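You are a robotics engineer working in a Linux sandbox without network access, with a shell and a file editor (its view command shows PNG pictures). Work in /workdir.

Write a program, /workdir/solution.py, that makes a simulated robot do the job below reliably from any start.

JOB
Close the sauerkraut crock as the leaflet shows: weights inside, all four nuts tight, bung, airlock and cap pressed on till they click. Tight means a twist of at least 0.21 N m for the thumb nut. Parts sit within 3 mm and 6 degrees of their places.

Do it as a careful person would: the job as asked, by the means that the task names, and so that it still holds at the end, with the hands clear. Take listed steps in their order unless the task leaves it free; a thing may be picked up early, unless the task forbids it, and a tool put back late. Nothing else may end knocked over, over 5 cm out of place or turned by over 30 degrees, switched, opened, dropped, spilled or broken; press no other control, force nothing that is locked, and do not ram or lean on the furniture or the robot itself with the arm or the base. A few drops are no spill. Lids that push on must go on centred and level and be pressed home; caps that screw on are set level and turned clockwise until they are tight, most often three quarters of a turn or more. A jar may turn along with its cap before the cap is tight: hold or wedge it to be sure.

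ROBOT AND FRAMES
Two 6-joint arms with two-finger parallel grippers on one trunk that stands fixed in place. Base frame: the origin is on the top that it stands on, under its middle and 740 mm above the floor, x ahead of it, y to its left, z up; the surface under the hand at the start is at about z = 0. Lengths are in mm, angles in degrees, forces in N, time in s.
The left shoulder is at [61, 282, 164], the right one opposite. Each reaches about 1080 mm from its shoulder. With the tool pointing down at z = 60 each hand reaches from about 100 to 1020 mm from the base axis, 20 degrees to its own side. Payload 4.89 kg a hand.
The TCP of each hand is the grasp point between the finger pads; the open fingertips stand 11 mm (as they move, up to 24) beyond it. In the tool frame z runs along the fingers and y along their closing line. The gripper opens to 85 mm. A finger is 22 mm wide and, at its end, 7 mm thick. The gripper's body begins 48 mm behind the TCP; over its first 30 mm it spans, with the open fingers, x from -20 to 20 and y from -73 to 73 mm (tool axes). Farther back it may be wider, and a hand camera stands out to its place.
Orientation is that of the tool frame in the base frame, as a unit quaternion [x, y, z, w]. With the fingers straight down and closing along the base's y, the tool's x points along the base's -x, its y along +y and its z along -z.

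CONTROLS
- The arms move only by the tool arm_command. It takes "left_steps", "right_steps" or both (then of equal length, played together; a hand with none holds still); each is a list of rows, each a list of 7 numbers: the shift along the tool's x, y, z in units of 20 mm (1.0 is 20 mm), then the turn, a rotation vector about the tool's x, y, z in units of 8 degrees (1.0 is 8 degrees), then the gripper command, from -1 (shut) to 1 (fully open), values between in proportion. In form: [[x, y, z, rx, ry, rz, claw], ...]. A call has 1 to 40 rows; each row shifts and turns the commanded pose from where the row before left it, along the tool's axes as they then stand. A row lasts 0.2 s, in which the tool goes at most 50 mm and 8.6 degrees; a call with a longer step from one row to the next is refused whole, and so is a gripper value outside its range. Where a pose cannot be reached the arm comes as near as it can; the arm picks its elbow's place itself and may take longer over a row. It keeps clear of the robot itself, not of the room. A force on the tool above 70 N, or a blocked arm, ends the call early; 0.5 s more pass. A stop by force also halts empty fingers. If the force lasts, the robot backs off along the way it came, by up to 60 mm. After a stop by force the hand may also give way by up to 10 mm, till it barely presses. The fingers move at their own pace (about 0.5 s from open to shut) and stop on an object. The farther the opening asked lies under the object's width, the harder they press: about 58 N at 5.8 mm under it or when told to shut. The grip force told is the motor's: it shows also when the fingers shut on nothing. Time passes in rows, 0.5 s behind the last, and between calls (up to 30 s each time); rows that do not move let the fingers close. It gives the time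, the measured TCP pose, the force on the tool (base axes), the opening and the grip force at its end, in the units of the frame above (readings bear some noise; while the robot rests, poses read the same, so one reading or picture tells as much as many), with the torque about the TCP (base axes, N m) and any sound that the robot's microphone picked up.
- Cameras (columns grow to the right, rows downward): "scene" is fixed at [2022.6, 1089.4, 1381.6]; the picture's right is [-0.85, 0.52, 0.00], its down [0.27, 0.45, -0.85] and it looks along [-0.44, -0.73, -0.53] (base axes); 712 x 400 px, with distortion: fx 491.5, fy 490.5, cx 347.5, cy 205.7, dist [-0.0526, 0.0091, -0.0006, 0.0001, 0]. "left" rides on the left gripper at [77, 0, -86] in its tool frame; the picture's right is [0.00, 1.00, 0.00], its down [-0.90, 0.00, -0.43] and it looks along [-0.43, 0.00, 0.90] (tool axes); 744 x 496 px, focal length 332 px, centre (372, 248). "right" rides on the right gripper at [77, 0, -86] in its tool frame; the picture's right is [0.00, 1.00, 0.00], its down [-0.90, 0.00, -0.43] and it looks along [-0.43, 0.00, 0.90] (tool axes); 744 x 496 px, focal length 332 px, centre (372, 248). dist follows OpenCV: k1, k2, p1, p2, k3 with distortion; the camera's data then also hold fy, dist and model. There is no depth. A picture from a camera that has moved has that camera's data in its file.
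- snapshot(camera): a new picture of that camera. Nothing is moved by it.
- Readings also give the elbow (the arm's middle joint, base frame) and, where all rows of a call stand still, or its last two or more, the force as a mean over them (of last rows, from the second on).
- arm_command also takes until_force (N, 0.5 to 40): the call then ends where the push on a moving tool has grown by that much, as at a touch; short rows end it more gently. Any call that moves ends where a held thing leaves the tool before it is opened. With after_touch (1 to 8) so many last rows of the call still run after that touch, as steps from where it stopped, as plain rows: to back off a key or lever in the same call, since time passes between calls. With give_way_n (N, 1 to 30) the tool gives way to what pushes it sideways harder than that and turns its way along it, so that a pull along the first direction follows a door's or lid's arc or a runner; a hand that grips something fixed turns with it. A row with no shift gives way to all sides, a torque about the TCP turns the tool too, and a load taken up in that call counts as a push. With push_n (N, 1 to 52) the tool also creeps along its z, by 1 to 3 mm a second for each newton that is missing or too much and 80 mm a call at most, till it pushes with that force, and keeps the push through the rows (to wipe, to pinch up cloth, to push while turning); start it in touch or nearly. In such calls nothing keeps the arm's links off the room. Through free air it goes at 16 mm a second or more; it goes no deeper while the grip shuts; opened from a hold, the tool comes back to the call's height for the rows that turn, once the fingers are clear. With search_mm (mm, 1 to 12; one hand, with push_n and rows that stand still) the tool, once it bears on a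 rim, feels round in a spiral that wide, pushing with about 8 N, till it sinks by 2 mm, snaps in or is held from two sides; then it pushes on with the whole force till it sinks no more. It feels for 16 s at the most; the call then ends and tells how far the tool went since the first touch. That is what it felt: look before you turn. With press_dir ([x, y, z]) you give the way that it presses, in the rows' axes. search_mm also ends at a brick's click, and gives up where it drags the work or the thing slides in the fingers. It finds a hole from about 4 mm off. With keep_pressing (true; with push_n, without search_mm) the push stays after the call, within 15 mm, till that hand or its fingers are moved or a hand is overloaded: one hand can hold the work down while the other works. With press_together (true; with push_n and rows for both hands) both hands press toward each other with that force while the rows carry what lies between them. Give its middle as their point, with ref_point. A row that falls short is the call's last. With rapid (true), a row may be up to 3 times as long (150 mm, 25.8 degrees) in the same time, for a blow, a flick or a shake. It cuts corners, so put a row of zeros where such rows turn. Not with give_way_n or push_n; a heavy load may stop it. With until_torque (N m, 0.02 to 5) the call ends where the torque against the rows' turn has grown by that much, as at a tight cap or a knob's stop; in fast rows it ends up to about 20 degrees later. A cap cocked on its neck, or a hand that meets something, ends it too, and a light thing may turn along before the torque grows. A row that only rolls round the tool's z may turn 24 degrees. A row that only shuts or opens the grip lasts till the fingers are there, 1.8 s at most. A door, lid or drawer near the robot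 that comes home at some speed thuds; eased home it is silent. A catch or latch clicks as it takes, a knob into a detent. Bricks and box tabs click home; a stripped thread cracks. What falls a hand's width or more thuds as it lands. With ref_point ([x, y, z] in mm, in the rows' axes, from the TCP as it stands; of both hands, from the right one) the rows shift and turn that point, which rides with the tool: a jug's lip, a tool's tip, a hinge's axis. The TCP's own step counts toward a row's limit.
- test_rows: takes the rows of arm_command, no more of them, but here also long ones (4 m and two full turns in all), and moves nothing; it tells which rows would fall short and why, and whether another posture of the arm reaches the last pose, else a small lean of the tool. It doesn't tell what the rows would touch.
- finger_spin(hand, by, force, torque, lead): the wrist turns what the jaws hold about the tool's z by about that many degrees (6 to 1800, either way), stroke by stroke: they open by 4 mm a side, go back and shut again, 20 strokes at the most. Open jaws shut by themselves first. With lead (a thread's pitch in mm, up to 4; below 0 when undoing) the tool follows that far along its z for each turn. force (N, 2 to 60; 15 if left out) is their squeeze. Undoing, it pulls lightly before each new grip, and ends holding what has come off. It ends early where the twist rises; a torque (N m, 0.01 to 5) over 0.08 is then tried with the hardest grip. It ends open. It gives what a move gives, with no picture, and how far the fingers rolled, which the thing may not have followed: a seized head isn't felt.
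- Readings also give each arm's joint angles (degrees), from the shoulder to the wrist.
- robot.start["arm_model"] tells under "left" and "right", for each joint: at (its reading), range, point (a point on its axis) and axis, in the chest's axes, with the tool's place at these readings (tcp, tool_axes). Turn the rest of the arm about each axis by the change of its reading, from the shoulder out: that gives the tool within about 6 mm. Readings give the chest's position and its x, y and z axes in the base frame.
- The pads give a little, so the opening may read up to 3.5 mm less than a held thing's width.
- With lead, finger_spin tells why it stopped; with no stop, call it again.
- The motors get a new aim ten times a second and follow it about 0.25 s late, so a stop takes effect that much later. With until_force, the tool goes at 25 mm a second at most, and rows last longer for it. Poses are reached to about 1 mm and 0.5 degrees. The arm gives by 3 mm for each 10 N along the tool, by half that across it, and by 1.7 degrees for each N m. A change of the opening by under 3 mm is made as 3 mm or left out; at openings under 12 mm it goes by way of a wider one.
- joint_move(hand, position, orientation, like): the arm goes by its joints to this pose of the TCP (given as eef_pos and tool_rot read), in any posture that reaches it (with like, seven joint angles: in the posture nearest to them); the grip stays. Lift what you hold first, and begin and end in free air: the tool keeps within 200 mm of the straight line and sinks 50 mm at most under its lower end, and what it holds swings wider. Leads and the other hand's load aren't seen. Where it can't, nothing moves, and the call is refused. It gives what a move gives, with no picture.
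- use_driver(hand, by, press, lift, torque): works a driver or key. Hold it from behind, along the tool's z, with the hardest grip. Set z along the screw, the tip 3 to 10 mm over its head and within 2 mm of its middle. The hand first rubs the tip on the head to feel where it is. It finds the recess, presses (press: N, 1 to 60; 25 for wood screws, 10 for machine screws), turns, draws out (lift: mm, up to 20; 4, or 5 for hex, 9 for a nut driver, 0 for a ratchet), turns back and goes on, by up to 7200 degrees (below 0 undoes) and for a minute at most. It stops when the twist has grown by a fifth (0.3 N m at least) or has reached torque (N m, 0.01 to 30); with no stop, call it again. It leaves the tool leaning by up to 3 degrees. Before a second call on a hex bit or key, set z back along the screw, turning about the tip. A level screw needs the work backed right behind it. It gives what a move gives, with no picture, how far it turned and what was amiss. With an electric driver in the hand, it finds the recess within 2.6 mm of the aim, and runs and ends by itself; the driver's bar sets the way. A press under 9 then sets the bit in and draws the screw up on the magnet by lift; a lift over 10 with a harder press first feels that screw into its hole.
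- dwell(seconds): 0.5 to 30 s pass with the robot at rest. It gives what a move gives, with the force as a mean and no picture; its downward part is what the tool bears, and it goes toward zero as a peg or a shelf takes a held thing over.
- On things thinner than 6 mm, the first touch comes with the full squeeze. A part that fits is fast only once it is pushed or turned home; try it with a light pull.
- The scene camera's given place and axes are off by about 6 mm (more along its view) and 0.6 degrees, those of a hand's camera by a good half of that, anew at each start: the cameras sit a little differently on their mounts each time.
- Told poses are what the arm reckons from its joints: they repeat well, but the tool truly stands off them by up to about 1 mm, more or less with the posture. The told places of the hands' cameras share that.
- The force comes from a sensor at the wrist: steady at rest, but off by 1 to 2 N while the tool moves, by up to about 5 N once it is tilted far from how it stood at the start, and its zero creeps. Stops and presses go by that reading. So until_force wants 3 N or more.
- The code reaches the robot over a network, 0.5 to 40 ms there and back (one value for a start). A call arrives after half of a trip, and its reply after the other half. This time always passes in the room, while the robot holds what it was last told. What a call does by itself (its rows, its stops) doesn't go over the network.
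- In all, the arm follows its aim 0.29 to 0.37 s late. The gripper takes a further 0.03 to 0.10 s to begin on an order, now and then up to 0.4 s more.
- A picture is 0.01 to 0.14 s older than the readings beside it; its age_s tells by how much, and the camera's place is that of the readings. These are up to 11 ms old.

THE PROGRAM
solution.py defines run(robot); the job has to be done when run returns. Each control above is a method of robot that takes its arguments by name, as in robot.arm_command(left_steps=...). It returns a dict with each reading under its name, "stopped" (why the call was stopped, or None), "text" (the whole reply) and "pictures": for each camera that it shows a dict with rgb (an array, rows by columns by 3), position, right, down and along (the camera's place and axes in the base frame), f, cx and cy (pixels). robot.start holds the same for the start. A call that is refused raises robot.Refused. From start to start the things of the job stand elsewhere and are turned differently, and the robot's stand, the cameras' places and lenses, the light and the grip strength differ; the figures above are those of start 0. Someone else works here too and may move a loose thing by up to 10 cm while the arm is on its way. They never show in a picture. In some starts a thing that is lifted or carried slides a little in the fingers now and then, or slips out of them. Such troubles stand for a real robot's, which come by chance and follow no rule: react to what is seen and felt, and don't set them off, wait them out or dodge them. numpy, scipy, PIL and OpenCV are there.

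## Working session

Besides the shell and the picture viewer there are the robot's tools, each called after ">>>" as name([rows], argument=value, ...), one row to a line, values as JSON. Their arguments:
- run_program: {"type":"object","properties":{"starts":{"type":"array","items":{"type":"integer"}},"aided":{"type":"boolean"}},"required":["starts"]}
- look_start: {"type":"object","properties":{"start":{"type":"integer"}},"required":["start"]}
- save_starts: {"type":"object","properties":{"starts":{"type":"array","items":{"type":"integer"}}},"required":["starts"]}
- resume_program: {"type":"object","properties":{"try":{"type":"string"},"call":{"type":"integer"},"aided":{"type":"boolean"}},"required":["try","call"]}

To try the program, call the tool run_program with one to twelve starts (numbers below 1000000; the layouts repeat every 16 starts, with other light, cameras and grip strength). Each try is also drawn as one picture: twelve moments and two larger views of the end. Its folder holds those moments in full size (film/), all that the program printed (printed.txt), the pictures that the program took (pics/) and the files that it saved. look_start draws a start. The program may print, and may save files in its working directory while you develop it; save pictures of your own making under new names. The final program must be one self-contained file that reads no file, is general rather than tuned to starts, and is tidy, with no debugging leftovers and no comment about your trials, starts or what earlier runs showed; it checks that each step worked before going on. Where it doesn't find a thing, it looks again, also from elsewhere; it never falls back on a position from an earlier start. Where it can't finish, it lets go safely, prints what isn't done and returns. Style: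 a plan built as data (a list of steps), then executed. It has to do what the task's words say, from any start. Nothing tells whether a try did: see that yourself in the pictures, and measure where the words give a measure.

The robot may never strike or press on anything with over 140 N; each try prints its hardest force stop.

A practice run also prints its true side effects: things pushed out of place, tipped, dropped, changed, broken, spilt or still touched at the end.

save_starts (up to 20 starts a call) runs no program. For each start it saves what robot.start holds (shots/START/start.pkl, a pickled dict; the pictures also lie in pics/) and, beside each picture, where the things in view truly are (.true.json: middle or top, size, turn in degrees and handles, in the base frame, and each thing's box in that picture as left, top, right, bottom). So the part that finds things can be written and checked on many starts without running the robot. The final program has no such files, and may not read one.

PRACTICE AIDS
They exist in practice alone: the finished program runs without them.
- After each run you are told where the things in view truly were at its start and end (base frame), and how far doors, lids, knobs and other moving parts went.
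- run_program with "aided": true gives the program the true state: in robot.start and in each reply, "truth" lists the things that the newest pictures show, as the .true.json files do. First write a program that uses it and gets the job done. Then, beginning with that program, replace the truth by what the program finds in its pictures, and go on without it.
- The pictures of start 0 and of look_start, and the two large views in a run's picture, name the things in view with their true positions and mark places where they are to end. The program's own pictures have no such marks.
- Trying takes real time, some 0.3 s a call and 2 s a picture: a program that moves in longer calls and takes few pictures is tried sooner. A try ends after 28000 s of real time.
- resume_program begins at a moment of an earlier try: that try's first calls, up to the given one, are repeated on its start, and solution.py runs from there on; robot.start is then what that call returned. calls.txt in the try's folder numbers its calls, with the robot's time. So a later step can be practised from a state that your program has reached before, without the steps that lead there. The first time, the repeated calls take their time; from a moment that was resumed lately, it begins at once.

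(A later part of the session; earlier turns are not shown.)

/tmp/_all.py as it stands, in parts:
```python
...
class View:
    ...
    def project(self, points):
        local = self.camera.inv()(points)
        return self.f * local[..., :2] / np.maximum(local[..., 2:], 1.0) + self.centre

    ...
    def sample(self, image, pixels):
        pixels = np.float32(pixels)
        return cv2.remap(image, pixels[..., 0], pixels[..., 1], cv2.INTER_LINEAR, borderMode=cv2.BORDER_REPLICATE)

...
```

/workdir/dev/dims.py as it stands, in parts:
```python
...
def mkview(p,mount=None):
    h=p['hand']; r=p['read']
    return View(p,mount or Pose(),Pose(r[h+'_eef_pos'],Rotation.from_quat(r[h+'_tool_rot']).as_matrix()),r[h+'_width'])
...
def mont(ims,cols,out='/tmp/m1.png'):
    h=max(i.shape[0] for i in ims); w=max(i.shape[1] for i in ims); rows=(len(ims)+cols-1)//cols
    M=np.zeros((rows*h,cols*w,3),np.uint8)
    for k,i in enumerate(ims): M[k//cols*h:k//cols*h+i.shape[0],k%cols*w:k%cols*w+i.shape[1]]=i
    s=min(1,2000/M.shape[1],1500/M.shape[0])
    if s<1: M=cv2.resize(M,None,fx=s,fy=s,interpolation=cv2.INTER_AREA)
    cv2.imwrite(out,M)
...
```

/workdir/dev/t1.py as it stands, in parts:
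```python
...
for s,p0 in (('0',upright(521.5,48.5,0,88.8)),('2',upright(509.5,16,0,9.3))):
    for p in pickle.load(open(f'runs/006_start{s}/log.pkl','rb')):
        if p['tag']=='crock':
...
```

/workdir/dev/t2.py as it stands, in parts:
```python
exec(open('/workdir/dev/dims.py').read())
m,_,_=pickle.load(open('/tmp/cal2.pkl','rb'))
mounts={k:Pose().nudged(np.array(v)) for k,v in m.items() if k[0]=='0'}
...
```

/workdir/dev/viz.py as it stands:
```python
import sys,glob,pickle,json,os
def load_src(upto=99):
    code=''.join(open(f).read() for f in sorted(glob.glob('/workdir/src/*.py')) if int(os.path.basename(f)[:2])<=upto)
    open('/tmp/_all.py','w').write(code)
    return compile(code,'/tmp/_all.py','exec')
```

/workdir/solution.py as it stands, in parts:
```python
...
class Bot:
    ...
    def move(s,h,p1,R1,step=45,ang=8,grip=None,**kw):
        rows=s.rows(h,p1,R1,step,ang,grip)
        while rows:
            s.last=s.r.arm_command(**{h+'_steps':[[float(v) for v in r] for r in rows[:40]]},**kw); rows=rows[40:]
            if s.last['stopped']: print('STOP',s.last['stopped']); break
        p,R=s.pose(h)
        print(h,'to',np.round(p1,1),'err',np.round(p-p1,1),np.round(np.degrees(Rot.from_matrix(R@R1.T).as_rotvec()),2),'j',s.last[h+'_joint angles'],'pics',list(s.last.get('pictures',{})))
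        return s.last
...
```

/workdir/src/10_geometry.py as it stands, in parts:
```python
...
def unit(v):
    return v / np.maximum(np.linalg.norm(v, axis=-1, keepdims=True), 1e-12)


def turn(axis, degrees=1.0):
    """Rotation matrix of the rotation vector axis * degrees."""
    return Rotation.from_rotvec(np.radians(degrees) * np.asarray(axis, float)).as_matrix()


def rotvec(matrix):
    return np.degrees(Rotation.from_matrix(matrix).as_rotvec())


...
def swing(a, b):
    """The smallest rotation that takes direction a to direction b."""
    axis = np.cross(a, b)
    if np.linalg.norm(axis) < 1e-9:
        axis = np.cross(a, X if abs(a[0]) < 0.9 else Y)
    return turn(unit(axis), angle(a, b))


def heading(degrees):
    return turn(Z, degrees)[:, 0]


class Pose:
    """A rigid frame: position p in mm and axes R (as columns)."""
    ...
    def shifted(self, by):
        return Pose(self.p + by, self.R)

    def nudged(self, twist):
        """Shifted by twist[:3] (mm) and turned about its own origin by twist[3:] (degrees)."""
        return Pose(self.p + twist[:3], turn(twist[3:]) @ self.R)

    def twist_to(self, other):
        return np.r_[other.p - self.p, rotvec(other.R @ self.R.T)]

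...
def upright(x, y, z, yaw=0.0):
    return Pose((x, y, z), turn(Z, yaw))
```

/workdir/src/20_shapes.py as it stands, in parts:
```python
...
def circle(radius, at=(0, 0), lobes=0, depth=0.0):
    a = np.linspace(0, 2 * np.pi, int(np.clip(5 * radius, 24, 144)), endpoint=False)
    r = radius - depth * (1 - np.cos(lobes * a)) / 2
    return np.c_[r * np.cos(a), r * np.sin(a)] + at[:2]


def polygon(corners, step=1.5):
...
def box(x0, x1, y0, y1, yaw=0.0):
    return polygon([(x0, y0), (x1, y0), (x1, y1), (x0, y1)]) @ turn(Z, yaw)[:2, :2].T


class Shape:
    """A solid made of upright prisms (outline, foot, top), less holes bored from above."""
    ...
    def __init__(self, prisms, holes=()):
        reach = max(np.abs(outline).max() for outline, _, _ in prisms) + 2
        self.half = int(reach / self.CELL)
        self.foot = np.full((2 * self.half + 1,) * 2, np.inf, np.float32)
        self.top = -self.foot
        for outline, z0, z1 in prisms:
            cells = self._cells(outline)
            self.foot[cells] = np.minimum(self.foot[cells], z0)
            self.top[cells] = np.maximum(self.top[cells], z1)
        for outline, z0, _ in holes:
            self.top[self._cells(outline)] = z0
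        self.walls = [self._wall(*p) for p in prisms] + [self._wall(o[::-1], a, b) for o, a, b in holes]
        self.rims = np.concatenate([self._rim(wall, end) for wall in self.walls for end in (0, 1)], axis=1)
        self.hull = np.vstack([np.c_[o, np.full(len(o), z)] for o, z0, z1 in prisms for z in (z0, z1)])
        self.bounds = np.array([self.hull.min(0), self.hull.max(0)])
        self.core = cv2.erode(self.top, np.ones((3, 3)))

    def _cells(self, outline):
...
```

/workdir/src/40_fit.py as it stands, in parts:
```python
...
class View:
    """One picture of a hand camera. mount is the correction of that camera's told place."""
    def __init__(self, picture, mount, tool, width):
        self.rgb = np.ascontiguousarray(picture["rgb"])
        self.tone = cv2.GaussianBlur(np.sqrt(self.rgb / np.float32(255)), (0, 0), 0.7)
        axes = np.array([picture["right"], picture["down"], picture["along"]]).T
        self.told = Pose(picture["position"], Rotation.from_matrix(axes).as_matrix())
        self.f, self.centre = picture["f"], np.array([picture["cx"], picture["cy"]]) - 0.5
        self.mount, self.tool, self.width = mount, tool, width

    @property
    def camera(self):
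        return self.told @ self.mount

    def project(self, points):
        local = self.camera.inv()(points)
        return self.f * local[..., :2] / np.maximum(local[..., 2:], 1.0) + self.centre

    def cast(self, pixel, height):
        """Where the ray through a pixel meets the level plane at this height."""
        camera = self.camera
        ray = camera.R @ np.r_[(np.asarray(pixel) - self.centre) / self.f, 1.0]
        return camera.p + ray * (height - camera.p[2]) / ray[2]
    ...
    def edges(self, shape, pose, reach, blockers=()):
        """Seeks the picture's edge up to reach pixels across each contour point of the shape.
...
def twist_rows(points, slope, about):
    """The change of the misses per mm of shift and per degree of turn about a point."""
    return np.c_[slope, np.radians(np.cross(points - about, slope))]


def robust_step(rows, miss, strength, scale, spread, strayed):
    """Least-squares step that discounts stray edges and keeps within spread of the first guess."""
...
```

```bash
cd /workdir; cat > dev/t3.py <<'EOF'
exec(open('/workdir/dev/dims.py').read())
m,_,_=pickle.load(open('/tmp/cal2.pkl','rb'))
run=sorted(glob.glob('runs/*_start0'))[-1]
L=[p for p in pickle.load(open(run+'/log.pkl','rb')) if p['hand']=='right']
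ims=[]
for p,ax in zip(L[:4],(0,0,1,1)):
    v=mkview(p,Pose().nudged(m['0','right'])); r=p['read']; T=Pose(r['left_eef_pos'],Rotation.from_quat(r['left_tool_rot']).as_matrix())
    s=3; a=np.arange(-130,130,1/s); z=np.arange(-280,40,1/s); A,Zz=np.meshgrid(a,z)
    P=np.zeros(A.shape+(3,)); P[...,ax]=A; P[...,2]=Zz
    im=v.sample(v.rgb,v.project(T(P)))[...,::-1].copy(); im=np.uint8(255*(im/255)**0.6)
    for k in range(-120,121,20): cv2.line(im,(int((k+130)*s),0),(int((k+130)*s),2000),(0,255,255) if k==0 else (0,140,0),1); cv2.putText(im,str(k),(int((k+130)*s),12),0,0.45,(0,0,255))
    for k in range(-280,41,20): cv2.line(im,(0,int((k+280)*s)),(2000,int((k+280)*s)),(0,255,255) if k==0 else (0,140,0),1); cv2.putText(im,str(k),(0,int((k+280)*s)),0,0.45,(0,0,255))
    ims.append(im)
mont(ims[1:],3)
EOF
python3 dev/t3.py
```

```text
(no output)
```

View /tmp/m1.png

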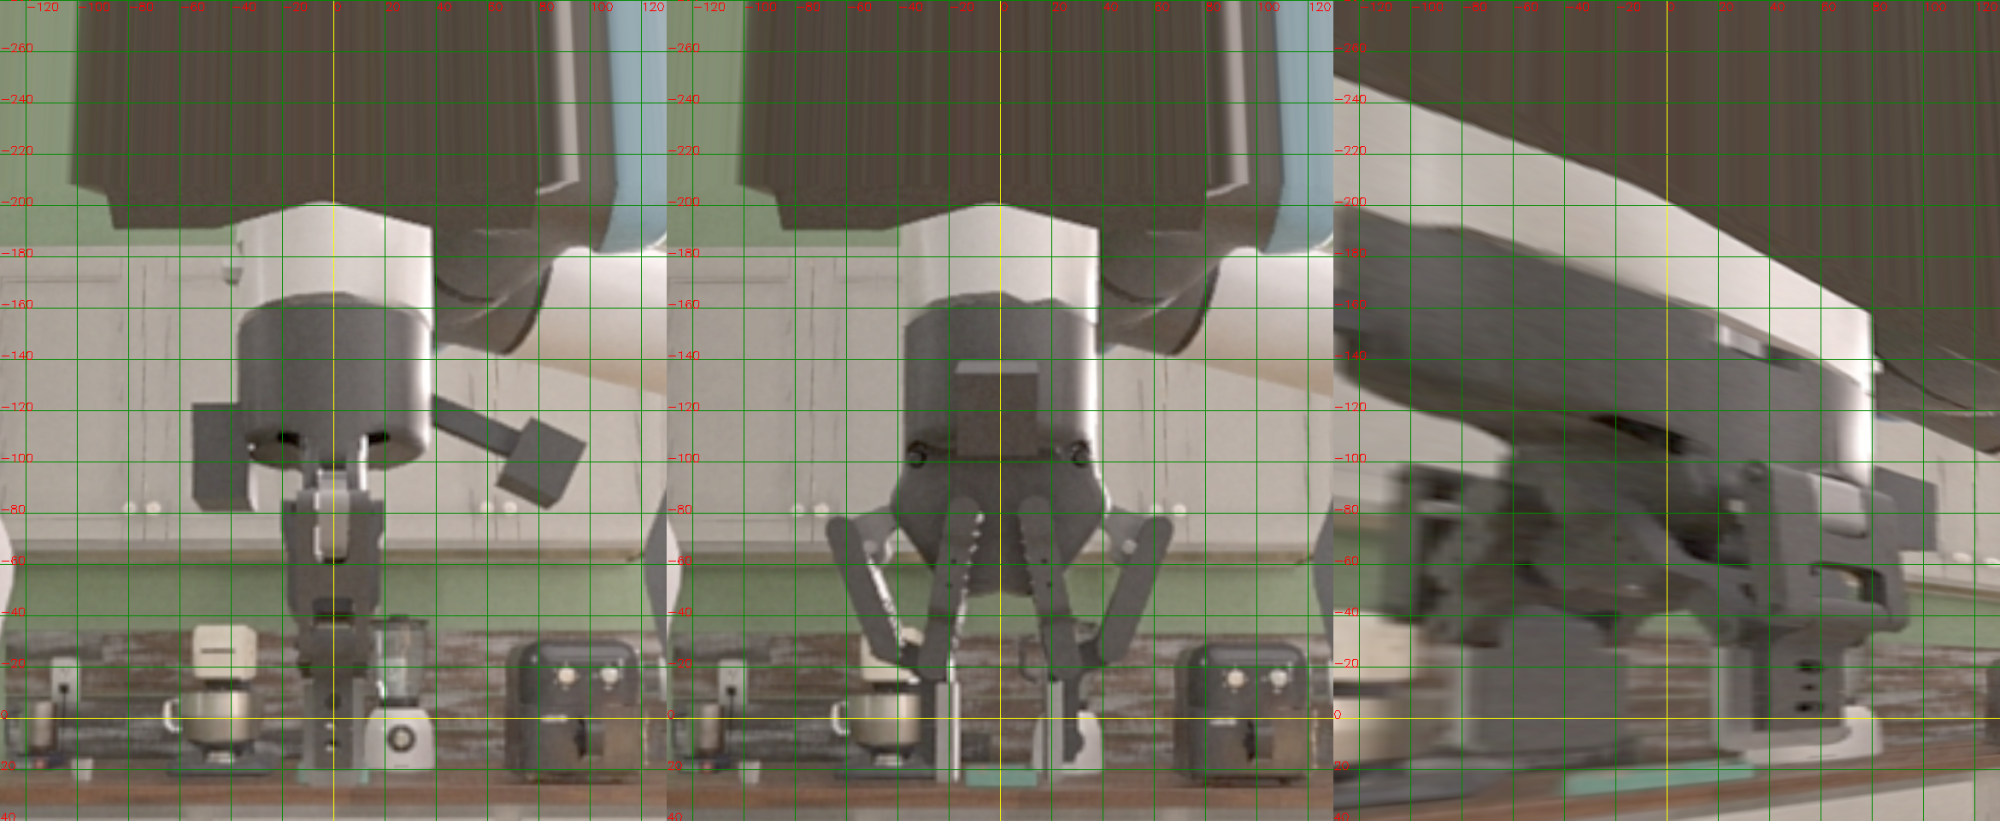

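```bash
cd /workdir; python3 - <<'EOF'
s=open('src/20_shapes.py').read()
s=s.replace('''        self.hull = np.vstack([np.c_[o, np.full(len(o), z)] for o, z0, z1 in prisms for z in (z0, z1)])
        self.bounds = np.array([self.hull.min(0), self.hull.max(0)])
''','''        self.hull = np.vstack([np.c_[o, np.full(len(o), z)] for o, z0, z1 in prisms
                               for z in np.linspace(z0, z1, 2 + int((z1 - z0) / 4))])
        self.bounds = np.array([self.hull.min(0), self.hull.max(0)])
''')
s+='''class Lines:
    """Straight edges that always show, given by their ends."""

    def __init__(self, ends, step):
        ends = np.array(ends, float)
        counts = [2 + int(np.linalg.norm(b - a) / step) for a, b in ends]
        self.points = np.vstack([np.linspace(a, b, n) for (a, b), n in zip(ends, counts)])
        self.along = np.repeat(unit(ends[:, 1] - ends[:, 0]), counts, axis=0)

    def contour(self, eye):
        return self.points, self.along


'''
open('src/20_shapes.py','w').write(s)
EOF
cat > src/30_parts.py <<'EOF'
# ---------------------------------------------------------------- the parts and the gripper

TRAY_FLOOR = 4.0
STUD_YAWS = (45, 225, 135, 315)
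STUD_CIRCLE = 84.0
STUD_TOP = 161.0


def half_disc(radius, gap):
    a = np.linspace(np.arcsin(gap / radius), np.pi - np.arcsin(gap / radius), 100)
    return polygon(np.c_[radius * np.cos(a), radius * np.sin(a)])


def studs():
    return [STUD_CIRCLE * heading(yaw) for yaw in STUD_YAWS]


SHAPES = {
    "crock": Shape([(circle(65.5), 0, 120.5), (circle(72), 120.5, 130.3), (circle(58), 130.3, 134.3)]
                   + [(box(60, 91.3, -7.7, 7.7, yaw), 101, 111.5) for yaw in STUD_YAWS]
                   + [(circle(3, at), 111.5, 160) for at in studs()], [(circle(56), 88, 134.3)]),
    "weight": Shape([(half_disc(52.8, 2.2), 0, 17), (box(-19.7, 19.7, 16.3, 29.7), 17, 35)]),
    "gasket": Shape([(circle(71), 0, 7)], [(circle(60.7), 0, 7)]),
    "lid": Shape([(circle(73.2), 0, 12), (circle(20.8), 12, 30)] + [(circle(12, at), 0, 12) for at in studs()]
                 + [(box(70, 80, -10.5, 10.5, yaw), 0, 12) for yaw in STUD_YAWS],
                 [(circle(12.1), 0, 30)] + [(circle(4, at), 0, 12) for at in studs()]),
    "nut": Shape([(circle(7), 0, 7), (circle(14.8, lobes=6, depth=2.6), 7, 19.5)]),
    "bung": Shape([(circle(11), 0, 13), (circle(16), 13, 23)], [(circle(5.2), 0, 23)]),
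    "cup": Shape([(circle(4.5), 0, 24), (circle(17), 24, 74.5)]),
    "float": Shape([(circle(11), 0, 31)]),
    "cap": Shape([(circle(20.4), 0, 11.5)]),
    "stand": Shape([(circle(11), 0, 22)], [(circle(6), 0, 22)]),
}

FULL_OPENING = 85.0
PAD_EDGES = Lines([[(x0, side * y0, z0), (x1, side * y1, z1)] for side in (1, -1) for x0, y0, z0, x1, y1, z1 in (
    (11, 43.74, -24, 11, 43.74, 4), (11, 48.94, -24, 11, 48.94, 4), (11, 44.5, 6.8, 11, 48, 6.8),
    (11, 44.5, -27, 11, 48, -27), (-10.4, 42.2, -24, -10.4, 42.2, 4), (-5, 42.2, 9.7, 5, 42.2, 9.7))], 0.6)
SIDEWAYS = Pose(R=np.array([Y, Z, X]).T)


def finger_reach(width):
    """How far the fingertips stand beyond the TCP at this opening."""
    return np.sqrt(57.0 ** 2 - (width / 2 - 5.5) ** 2) - 32.6


@functools.cache
def gripper_shape(width):
    """What of the gripper can hide things from its camera; its frame in the tool's is SIDEWAYS."""
    half, tip = width / 2, finger_reach(width)
    prisms = [(polygon([(-42, -110), (42, -110), (42, -80), (20, -46), (-20, -46), (-42, -80)]), -21, 21)]
    link = [(half - 2, tip - 36), (half + 28, tip - 36), (76, -76), (4, -76)]
    for side in (1, -1):
        prisms += [(box(half - 0.5, half + 8.5, tip - 38, tip + 1) * [side, 1], -12, 12),
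                   (box(half + 7, half + 16, tip - 40, tip - 6) * [side, 1], -8, 8),
                   (polygon(link) * [side, 1], -20, 20)]
    return Shape(prisms)


@functools.cache
def gripper_balls(width):
    """Balls (x, y, z, radius) in the tool frame that cover the gripper; the first twelve are the fingertips."""
    half, tip = width / 2, finger_reach(width)
    balls = [(x, side * (half + y), tip - 2, 2) for x in (-9, 0, 9) for y in (2, 5.5) for side in (1, -1)]
    for side in (1, -1):
        balls += [(x, side * (half + 4), tip - z, 4.5) for x in (-7, 0, 7) for z in (8, 15, 22, 30)]
        balls += [(0, side * (half + 9), tip - z, 8) for z in (14, 22, 30)]
        for x in (-7, 7):
            balls += list(np.linspace((x, side * (half + 10), tip - 43, 13), (x, side * 12, -78, 13), 4))
            balls += list(np.linspace((x, side * (half + 22), tip - 49, 11), (x, side * 62, -74, 11), 5))
        balls += [(0, side * 22, -86, 23)]
    balls += [(0, 0, -68, 22), (0, 0, -118, 42), (0, 0, -140, 41), (0, 0, -165, 41), (0, 0, -190, 41)]
    balls += [(-43, 0, -93, 20), (-43, 0, -112, 20), (81, 0, -99, 24), (55, 0, -113, 12)]
    return np.array(balls, float)


EOF
cat >> src/40_fit.py <<'EOF'
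def fit(shape, guess, views, spread, reaches, blockers=(), frame=Pose()):
    """Moves a shape onto the edges in the views; gives its pose and the share of its contour that they bear out.

    spread tells how far it may shift and turn along the frame's axes.
    """
    spread, start = np.maximum(spread, 1e-3) / 3, frame.inv() @ guess
    local = start
    for reach in reaches:
        pose = frame @ local
        found = [view.edges(shape, pose, reach, [view.gripper, *blockers]) for view in views]
        points, slope, miss, strength = (np.concatenate(column) for column in zip(*found))
        if len(points) < 12:
            return pose, 0.0
        rows = twist_rows(frame.inv()(points), slope @ frame.R, local.p)
        step = robust_step(rows, miss, strength, max(reach / 2, 0.8), spread, start.twist_to(local))
        local = local.nudged(step)
    return frame @ local, float(np.mean(strength * np.exp(-(miss - rows @ step) ** 2 / 1.5)))


def calibrate(views, crock):
    """Finds how a camera truly sits, from its own open fingers and the crock seen from several sides."""
    mount = views[0].mount
    spread = np.array([8, 8, 12, 0.6, 0.6, 0.6, 10, 10, 1e-3, 1e-3, 1e-3, 10])
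    for reach in (5, 4, 3, 3, 2, 2, 2):
        rows, misses, strengths = [], [], []
        for view in views:
            view.mount = mount
            for shape, pose, blockers in ((PAD_EDGES, view.tool, []), (SHAPES["crock"], crock, [view.gripper])):
                points, slope, miss, strength = view.edges(shape, pose, reach, blockers)
                by_camera = -twist_rows(view.told.inv()(points), slope @ view.told.R, mount.p)
                rows.append(np.c_[by_camera, twist_rows(points, slope, crock.p) * (pose is crock)])
                misses.append(miss)
                strengths.append(strength)
        step = robust_step(np.vstack(rows), np.concatenate(misses), np.concatenate(strengths),
                           max(reach / 2, 0.8), spread, np.r_[Pose().twist_to(mount), np.zeros(6)])
        mount, crock = mount.nudged(step[:6]), crock.nudged(step[6:])
    return mount, crock


def mount_from_fingers(view):
    """A first correction of a camera's place, from its open fingers alone."""
    view.mount, best = Pose(), (-1.0, None)
    for shift in itertools.product((-4, 0, 4), (-4, 0, 4), (-7, 0, 7)):
        view.mount = Pose(shift)
        for reach in (10, 7, 5, 3, 2, 2):
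            _, slope, miss, strength = view.edges(PAD_EDGES, view.tool, reach)
            rows = -slope @ view.told.R
            step = robust_step(rows, miss, strength, max(reach / 2, 1.0), np.full(3, 10.0), view.mount.p)
            view.mount = view.mount.shifted(step)
        best = max(best, (np.sum(strength * np.exp(-miss ** 2 / 3)), view.mount), key=lambda pair: pair[0])
    view.mount = best[1]
    return view.mount


EOF
python3 - <<'EOF'
s=open('/workdir/src/40_fit.py').read()
s=s.replace('''    def project(self, points):''','''    @property
    def gripper(self):
        return gripper_shape(round(self.width)), self.tool @ SIDEWAYS

    def project(self, points):''')
open('/workdir/src/40_fit.py','w').write(s)
EOF
cat > src/50_arm.py <<'EOF'
# ---------------------------------------------------------------- the arms

DOWN = np.diag([-1.0, 1.0, -1.0])
JOINTS = [0, 1, 3, 4, 5, 6]
ROW_SHIFT, ROW_TURN = 40.0, 8.0


def line(start, goal, shift=ROW_SHIFT, degrees=ROW_TURN):
    """The poses after each row of a straight move."""
    twist = start.twist_to(goal)
    count = 1 + int(max(np.linalg.norm(twist[:3]) / shift, np.linalg.norm(twist[3:]) / degrees))
    return [start.nudged(twist * (i + 1) / count) for i in range(count)]


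def sweep(start, goal, extra):
    """The poses of a move that changes the tool's lean and roll evenly, rolling extra degrees more than needed."""
    leans = [swing(-Z, pose.axis) for pose in (start, goal)]
    rolls = [Pose(R=lean.T @ pose.R @ DOWN).yaw for lean, pose in zip(leans, (start, goal))]
    roll = (rolls[1] - rolls[0] + 180) % 360 - 180
    roll -= np.copysign(extra, roll)
    first, last = rotvec(leans[0]), rotvec(leans[1])
    count = 1 + int(max(np.linalg.norm(goal.p - start.p) / ROW_SHIFT,
                        (abs(roll) + np.linalg.norm(last - first)) / ROW_TURN))
    return [Pose(start.p + t * (goal.p - start.p), turn(first + t * (last - first)) @ turn(Z, rolls[0] + t * roll) @ DOWN)
            for t in np.arange(1, count + 1) / count]


class Chain:
    """Kinematics and bulk of one arm, from the model that the robot tells."""

    def __init__(self, model, chest):
        self.at = np.array(model["at"])[JOINTS]
        self.limits = np.array(model["range"])[JOINTS] + [5, -5]
        self.points = chest(np.array(model["point"])[JOINTS])
        self.axes = unit(np.array(model["axis"])[JOINTS]) @ chest.R.T
        self.cross = np.cross(self.axes[:, None], -np.eye(3))
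        self.tool = chest @ Pose(model["tcp"], Rotation.from_matrix(np.array(model["tool_axes"]).T).as_matrix())
        base, shoulder, elbow, wrist1, wrist2, flange = self.points
        inward, wrist3 = unit(shoulder - base), flange - 100 * self.tool.axis
        rods = [(1, shoulder, shoulder + 12 * inward, 60, 2), (1, shoulder, elbow + 131 * inward, 58, 9),
                (2, elbow, wrist1, 52, 11), (2, wrist1 - 15 * inward, wrist2, 50, 5),
                (3, wrist2 + 0.2 * (wrist2 - wrist3), wrist3, 48, 5),
                (4, wrist3 - 20 * self.tool.axis, wrist3 + 25 * self.tool.axis, 46, 3)]
        self.rods = [(link, np.linspace(a, b, count)) for link, a, b, _, count in rods]
        self.radii = np.concatenate([np.full(count, radius) for *_, radius, count in rods])

    def frames(self, q):
        a = np.radians(q - self.at)[:, None, None]
        turns = np.eye(3) + np.sin(a) * self.cross + (1 - np.cos(a)) * (self.cross @ self.cross)
        return list(itertools.accumulate((Pose(p - R @ p, R) for p, R in zip(self.points, turns)), Pose.__matmul__))

    def balls(self, q):
        frames = self.frames(q)
        return np.c_[np.vstack([frames[link](points) for link, points in self.rods]), self.radii]

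    def solve(self, goal, q):
        """The joint angles nearest to q that put the tool at the goal, or None."""
        for _ in range(25):
            frames = self.frames(q)
            tool = frames[-1] @ self.tool
            miss = tool.twist_to(goal)
            if np.abs(miss).max() < 0.3:
                return q
            axes = np.array([frame.R @ axis for frame, axis in zip(frames, self.axes)])
            levers = tool.p - [frame(point) for frame, point in zip(frames, self.points)]
            rates = np.c_[np.radians(np.cross(axes, levers)), axes].T
            step = np.linalg.solve(rates.T @ rates + 1e-3 * np.eye(6), rates.T @ miss)
            q = q + step * min(1.0, 30 / np.abs(step).max())
        return None

    def allows(self, q):
        return q is not None and (q > self.limits[:, 0]).all() and (q < self.limits[:, 1]).all() and q[2] > 20

    def posture(self, goal):
        """The arm's usual, elbow-up posture for this pose, or None."""
        plain = Pose(goal.p, swing(-Z, goal.axis) @ DOWN)
        q = self.solve(plain, np.array([10.0, 10.0, 110.0, 120.0, 90.0, 10.0]))
        if q is None:
            return None
        roll = rotvec(plain.R.T @ goal.R)[2] * np.sign(self.axes[5] @ self.tool.axis)
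        q = np.r_[q[:5], (q[5] + roll + 180) % 360 - 180]
        return q if self.allows(q) and 25 < q[4] < 155 else None


class Arm:
    """One arm with its gripper and camera."""

    def __init__(self, robot, side):
        start = robot.start
        self.robot, self.side = robot, side
        self.chain = Chain(start["arm_model"][side], Pose(start["chest position"], np.array(start["chest axes"]).T))
        self.claw, self.mount, self.held = 1.0, Pose(), None
        self.take_in(start)
        self.camera = self.pose.inv() @ View(start["pictures"][side], self.mount, self.pose, self.width).told

    def take_in(self, reply, aim=None):
        self.reply = reply
        self.measured = Pose(reply[self.side + "_eef_pos"], Rotation.from_quat(reply[self.side + "_tool_rot"]).as_matrix())
        on_aim = aim is not None and not reply["stopped"] and np.abs(aim.twist_to(self.measured)).max() < 1.5
        self.pose = aim if on_aim else self.measured
        self.q = np.array(reply[self.side + "_joint angles"])[JOINTS]
        self.width = reply[self.side + "_width"]
        self.force = np.array(reply[self.side + "_ft_force"])
        return reply

    def play(self, poses, **options):
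        """Runs through the poses, one to a row. Tells whether it got to the end without a stop."""
        for first in range(0, len(poses), 40):
            batch = poses[first:first + 40]
            steps = [a.inv() @ b for a, b in zip([self.pose] + batch, batch)]
            rows = [[*(step.p / 20).tolist(), *(rotvec(step.R) / 8).tolist(), self.claw] for step in steps]
            if self.take_in(self.robot.arm_command(**{self.side + "_steps": rows}, **options), batch[-1])["stopped"]:
                return False
        return True

    def glide(self, goal, shift=ROW_SHIFT, **options):
        return self.play(line(self.pose, goal, shift), **options)

    def grip(self, width):
        self.claw = float(np.clip(2 * width / FULL_OPENING - 1, -1, 1))
        self.play([self.pose])

    def look(self):
        view = View(self.robot.snapshot(camera=self.side)["pictures"][self.side], self.mount, None, self.width)
        self.pose = view.tool = view.told @ self.camera.inv()
        return view

    def balls(self, q, pose, width):
        gripper = gripper_balls(round(width))
        return np.vstack([np.c_[pose(gripper[:, :3]), gripper[:, 3]], self.chain.balls(q)])


EOF
cat > dev/exp_head.py <<'EOF'
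import pickle
np.set_printoptions(suppress=True,precision=2,linewidth=170)
LOG=[]
def note(arm,tag):
    r=arm.reply; s=arm.side
    extra=[l for l in r['text'].split('\n') if not l.startswith(('left_','right_','chest','time','left joints','right joints'))]
    print(f"{tag}: t={r['time']} p={arm.measured.p} w={arm.width} gf={r[s+'_gripper_force']} F={arm.force} T={r[s+'_ft_torque']}",*extra)
def truth(robot,name,r=None):
    return [t for t in (r or robot.snapshot(camera='scene'))['truth'] if name in t['name']]
def look(arm,tag):
    v=arm.look(); LOG.append((tag,arm.side,v.rgb,v.told.p,v.told.R,v.mount.p,v.mount.R,v.tool.p,v.tool.R,v.width)); pickle.dump(LOG,open('log.pkl','wb')); return v
def travel(arm,goal,h=260):
    a=Pose((*arm.pose.p[:2],max(h,arm.pose.p[2])),arm.pose.R); b=Pose((*goal.p[:2],max(h,goal.p[2])),goal.R)
    for extra in (0,360):
        path=line(arm.pose,a)+sweep(a,b,extra)+line(b,goal); q=arm.q
        for p in path:
            q=arm.chain.solve(p,q)
            if not arm.chain.allows(q): break
        else: 
            ok=arm.play(path)
            if not ok or np.abs(q-arm.q).max()>2: note(arm,'TRAVEL'); print(q,arm.q)
            return
    raise RuntimeError('no way')
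def tool(p,yaw,pitch=0): return Pose(p,turn(Z,yaw)@turn(Y,pitch)@DOWN)
def setup(robot,crock):
    A={s:Arm(robot,s) for s in ('left','right')}
    for s,sg in (('left',1),('right',-1)): travel(A[s],tool((420,sg*300,400),0))
    for s,sg in (('left',1),('right',-1)):
        a=A[s]; V=[]
        for yaw,z in ((0,330),(-sg*90,260),(sg*60,290)):
            travel(a,tool((*crock.p[:2],z),yaw)); V.append(look(a,'cal'))
        m=mount_from_fingers(V[0])
        for v in V: v.mount=m
        a.mount,c=calibrate(V,crock); print(s,m.p,Pose().twist_to(a.mount),c.p,c.yaw)
        travel(a,tool((420,sg*300,400),0))
    return A
FLAT=np.array([10,10,0,0,0,10.]); HAND=np.array([3,1,3,1,5,1.])
EOF
cat src/[1-5]*.py dev/exp_head.py > solution.py; cat >> solution.py <<'EOF'
def run(robot):
    crock=upright(522,48,0,89)
    A=setup(robot,crock); a=A['right']
    def move_part(kind,guess,hold,width,seat,opening,under=4):
        travel(a,(guess@hold).shifted(75*Z),230)
        part,sc=fit(SHAPES[kind],guess,[look(a,kind+' pre')],FLAT,(8,6,4,3,2,2)); print(kind,part.p,part.yaw,sc)
        if kind=='gasket': part=Pose(part.p,guess.R)
        a.grip(opening); a.glide((part@hold).shifted(20*Z)); a.glide(part@hold,10,until_force=6); note(a,'down')
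        a.grip(0); note(a,'shut'); a.glide(a.pose.shifted(40*Z),15); note(a,'lifted')
        travel(a,(seat@hold).shifted((175-seat.p[2])*Z),230)
        v=look(a,kind+' hover'); held,sc=fit(SHAPES[kind],v.tool@hold.inv(),[v],HAND,(8,6,4,3,2,2),frame=v.tool)
        print('in hand',hold.inv().twist_to(v.tool.inv()@held),sc)
        c,sc=fit(SHAPES['crock'],crock,[v],FLAT,(6,4,3,2,2),[(SHAPES[kind],held)]); print('crock',c.p,c.yaw,sc)
        goal=c@crock.inv()@seat@held.inv()@v.tool
        a.glide(goal.shifted((168-seat.p[2])*Z),10); look(a,kind+' low')
        a.glide(goal.shifted(-under*Z),8,until_force=6); note(a,'placed'); print('gap',a.measured.p-goal.p)
        a.grip(opening); note(a,'open'); a.glide(a.pose.shifted(90*Z),20); look(a,kind+' after')
        print(truth(robot,{'weight':'weight','gasket':'gasket','lid':'crock lid'}[kind]))
    wh=tool((0,23,21+finger_reach(14)),0)
    def wpose(x,y,yaw): return upright(x,y,4,yaw)@Pose((0,-27.5,0))
    move_part('weight',wpose(639,-316,90),wh@Pose(R=turn(Z,0)),14,crock@upright(0,0,88,0),30)
    move_part('weight',wpose(460,-96,26),wh,14,crock@upright(0,0,88,180)@Pose(),30)
    move_part('gasket',upright(482,-297,12,0),tool((0,66,1.5+finger_reach(10)),0),10,upright(522,48,130,0),20)
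    move_part('lid',upright(618,-152,4,0),tool((0,0,15+finger_reach(41)),0),41,crock@upright(0,0,137,-90),60)
EOF
```

```text
(no output)
```

>>> run_program(starts=[0], aided=true)

```text
start 0: the program ran to its end; ended at 114 s after 80 calls; force stops 0; side effects: none; picture: runs/009_start0/film.png
truly, at the start (base frame, mm): kraut crock middle [522.0, 48.0, 81.0], turned 89.0 degrees; stoneware weight middle [460.0, -96.0, 22.0], turned 26.0 degrees; stoneware weight middle [639.0, -316.0, 22.0], turned 90.0 degrees; crock gasket middle [482.0, -297.0, 16.0], turned 90.0 degrees; crock lid middle [618.0, -151.0, 19.0], turned 90.0 degrees; airlock float middle [446.0, 423.0, 20.0], turned -143.0 degrees; thumb nut middle [654.0, 282.0, 14.0], turned -9.0 degrees; thumb nut middle [401.0, 55.0, 10.0], turned 144.0 degrees; thumb nut middle [646.0, 4.0, 10.0], turned -59.0 degrees; thumb nut middle [546.0, 276.0, 14.0], turned -44.0 degrees; rubber bung middle [445.0, 202.0, 16.0], turned 22.0 degrees; airlock cup middle [531.0, 345.0, 21.0], turned -153.0 degrees; airlock cap middle [647.0, 381.0, 10.0], turned 90.0 degrees; lid tray middle [552.0, -225.0, 6.0], turned 90.0 degrees; airlock tray middle [557.0, 341.0, 13.0], turned 90.0 degrees; crock leaflet middle [201.0, 46.0, 133.0], turned 96.0 degrees
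truly, at the end (base frame, mm): kraut crock middle [522.0, 48.0, 81.0], turned 89.0 degrees; stoneware weight middle [549.0, 48.0, 106.0], turned -91.0 degrees; crock gasket middle [522.0, 49.0, 134.0], turned 90.0 degrees; crock lid middle [522.0, 48.0, 152.0], turned 89.0 degrees; airlock float middle [446.0, 423.0, 20.0], turned -143.0 degrees; thumb nut middle [654.0, 282.0, 14.0], turned -9.0 degrees; thumb nut middle [401.0, 55.0, 10.0], turned 144.0 degrees; thumb nut middle [646.0, 4.0, 10.0], turned -59.0 degrees; thumb nut middle [546.0, 276.0, 14.0], turned -44.0 degrees; rubber bung middle [445.0, 202.0, 16.0], turned 22.0 degrees; airlock cup middle [531.0, 345.0, 21.0], turned -153.0 degrees; airlock cap middle [647.0, 381.0, 10.0], turned 90.0 degrees; crock leaflet middle [201.0, 46.0, 133.0], turned 96.0 degrees; lid tray middle [552.0, -225.0, 6.0], turned 90.0 degrees; airlock tray middle [557.0, 341.0, 13.0], turned 90.0 degrees
 on the tool changed by as much as was asked; the commanded pose now lies on the row's line, as far along as the tool got
gap [-0.56 -0.46  0.54]
open: t=74.2 p=[543.9  47.  133.9] w=30.0 gf=0.1 F=[ 0.3 -0.1  0.9] T=[0.0, 0.04, 0.01]
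[{'name': 'stoneware weight', 'centre': [549.0, 48.0, 106.0], 'size': [106.0, 51.0, 36.0], 'yaw': -91.0, 'tilt': 0, 'foot_top_z': [88.0, 124.0]}, {'name': 'stoneware weight', 'centre': [495.0, 49.0, 106.0], 'size': [106.0, 51.0, 36.0], 'yaw': 88.0, 'tilt': 0, 'foot_top_z': [88.0, 124.0]}]
gasket [ 482.34 -296.39   12.  ] -2.1567408683067337 0.7499237875723629
down: t=83.3 p=[ 481.9 -230.3   38.4] w=19.9 gf=0.0 F=[0.  0.4 0.7] T=[-0.07, 0.0, 0.01]
shut: t=84.3 p=[ 482.  -230.3   38.4] w=11.3 gf=57.3 F=[0.2 1.1 0.8] T=[-0.12, 0.05, 0.0]
lifted: t=85.5 p=[ 482.2 -230.7   77.9] w=11.3 gf=56.8 F=[-0.1  0.5 -0.4] T=[-0.04, -0.01, -0.01]
in hand [-0.55  0.39 -0.54  0.96  0.14 -0.01] 0.6834096073160764
crock [521.84  48.98   0.  ] 88.4969793796393 0.550909788763327
placed: t=92.6 p=[521.4 114.4 158.6] w=11.3 gf=57.8 F=[-0.1  0.5  1.1] T=[-0.02, 0.0, 0.01] stopped in row 6 (right hand): the force on the tool changed by as much as was asked; the commanded pose now lies on the row's line, as far along as the tool got
gap [-0.41  0.24  2.14]
open: t=93.6 p=[521.4 114.4 158.6] w=19.9 gf=0.1 F=[0.1 0.3 0.4] T=[-0.06, 0.01, 0.01]
[{'name': 'crock gasket', 'centre': [522.0, 49.0, 134.0], 'size': [142.0, 142.0, 7.0], 'yaw': 90.0, 'tilt': 0, 'foot_top_z': [130.0, 137.0]}]
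lid [ 617.91 -149.88    4.  ] -0.542792956361373 0.7143008494603187
down: t=102.0 p=[ 617.7 -150.7   40.5] w=60.0 gf=0.0 F=[0.8 0.6 0.6] T=[-0.09, 0.13, 0.01]
shut: t=103.5 p=[ 617.7 -150.8   40.7] w=42.0 gf=57.6 F=[-0.9  0.3  0.8] T=[0.14, -0.15, 0.08]
lifted: t=104.8 p=[ 617.6 -150.5   81. ] w=42.0 gf=57.1 F=[ 0.2  0.4 -1.8] T=[-0.07, 0.04, -0.01]
in hand [-0.07  0.1  -0.38 -0.27  0.56 -0.27] 0.5586458392406645
crock [522.08  49.56  -0.  ] 88.85270973068877 0.6328362628730348
placed: t=110.9 p=[521.7  48.9 174.5] w=42.0 gf=57.2 F=[ 0.1  0.  -1.6] T=[-0.02, 0.02, 0.02] stopped in row 5 (right hand): the force on the tool changed by as much as was asked; the commanded pose now lies on the row's line, as far along as the tool got
gap [ 0.05 -0.75  0.49]
open: t=111.9 p=[521.8  48.9 174.5] w=60.0 gf=0.0 F=[0.1 0.2 0.4] T=[-0.04, 0.02, 0.01]
[{'name': 'crock lid', 'centre': [522.0, 48.0, 152.0], 'size': [148.0, 148.0, 30.0], 'yaw': 89.0, 'tilt': 0, 'foot_top_z': [137.0, 167.0]}]
```

```bash
cd /workdir; cat $(ls -d runs/*_start0 | tail -1)/printed.txt | cut -c1-420 | head -28
```

```text
left [ 2.42 -3.78  9.33] [ 2.51 -3.22  9.01  0.32  0.09  0.25] [520.85  48.29  -0.  ] 88.61688720166191
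right [ 1.14  0.14 -2.71] [ 0.33 -0.13 -2.59 -0.14  0.36 -0.11] [521.93  48.91   0.  ] 88.53239095314544
weight [ 667.1  -314.95    4.  ] 89.40032156154473 0.5599537386489842
down: t=40.8 p=[ 643.4 -314.1   49.6] w=30.0 gf=0.1 F=[0.2 0.  0.4] T=[0.0, 0.04, 0.0]
shut: t=41.8 p=[ 643.3 -314.1   49.5] w=13.9 gf=57.8 F=[-0.4  0.2  0.7] T=[-0.09, -0.08, -0.02]
lifted: t=43.0 p=[ 643.2 -314.1   89. ] w=13.9 gf=57.6 F=[-0.1  0.5 -2.5] T=[-0.07, -0.01, -0.01]
in hand [ 0.94  0.06  1.06  0.06 -0.05 -0.16] 0.6769367801380931
crock [521.94  49.14   0.  ] 88.490919608385 0.711952709362561
placed: t=52.0 p=[499.2  50.6 133.5] w=13.9 gf=57.3 F=[-0.1  0.3 -2.1] T=[-0.05, 0.0, 0.02] stopped in row 11 (right hand): the force on the tool changed by as much as was asked; the commanded pose now lies on the row's line, as far along as the tool got
gap [ 0.11 -0.19 -0.96]
open: t=53.0 p=[499.2  50.7 133.6] w=30.0 gf=0.0 F=[-0.1  0.5  0.2] T=[-0.08, -0.01, 0.01]
[{'name': 'stoneware weight', 'centre': [460.0, -96.0, 22.0], 'size': [106.0, 51.0, 36.0], 'yaw': 26.0, 'tilt': 0, 'foot_top_z': [4.0, 40.0]}, {'name': 'stoneware weight', 'centre': [495.0, 49.0, 106.0], 'size': [106.0, 51.0, 36.0], 'yaw': 88.0, 'tilt': 0, 'foot_top_z': [88.0, 124.0]}]
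weight [ 472.35 -120.42    4.  ] 25.46857021511537 0.7156210809463006
down: t=61.1 p=[ 462.9 -100.3   49.5] w=30.0 gf=0.0 F=[0.2 0.4 1.1] T=[-0.05, 0.03, 0.03]
shut: t=62.1 p=[ 462.8 -100.3   49.7] w=13.9 gf=57.5 F=[0.9 0.4 1.5] T=[-0.06, 0.07, 0.0]
lifted: t=63.3 p=[462.5 -99.7  89. ] w=13.9 gf=57.9 F=[-0.3  0.4 -2.2] T=[-0.06, -0.05, -0.01]
in hand [ 0.73 -0.28 -0.05  0.08 -0.27 -0.24] 0.6766892374920734
crock [521.28  49.1    0.  ] 88.51215995030944 0.610793044809699
placed: t=73.2 p=[543.9  47.  133.9] w=13.9 gf=57.6 F=[ 0.1  0.1 -0.9] T=[-0.03, 0.01, 0.0] stopped in row 11 (right hand): the force on the tool changed by as much as was asked; the commanded pose now lies on the row's line, as far along as the tool got
gap [-0.56 -0.46  0.54]
open: t=74.2 p=[543.9  47.  133.9] w=30.0 gf=0.1 F=[ 0.3 -0.1  0.9] T=[0.0, 0.04, 0.01]
[{'name': 'stoneware weight', 'centre': [549.0, 48.0, 106.0], 'size': [106.0, 51.0, 36.0], 'yaw': -91.0, 'tilt': 0, 'foot_top_z': [88.0, 124.0]}, {'name': 'stoneware weight', 'centre': [495.0, 49.0, 106.0], 'size': [106.0, 51.0, 36.0], 'yaw': 88.0, 'tilt': 0, 'foot_top_z': [88.0, 124.0]}]
gasket [ 482.34 -296.39   12.  ] -2.1567408683067337 0.7499237875723629
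down: t=83.3 p=[ 481.9 -230.3   38.4] w=19.9 gf=0.0 F=[0.  0.4 0.7] T=[-0.07, 0.0, 0.01]
shut: t=84.3 p=[ 482.  -230.3   38.4] w=11.3 gf=57.3 F=[0.2 1.1 0.8] T=[-0.12, 0.05, 0.0]
lifted: t=85.5 p=[ 482.2 -230.7   77.9] w=11.3 gf=56.8 F=[-0.1  0.5 -0.4] T=[-0.04, -0.01, -0.01]
in hand [-0.55  0.39 -0.54  0.96  0.14 -0.01] 0.6834096073160764
crock [521.84  48.98   0.  ] 88.4969793796393 0.550909788763327
```

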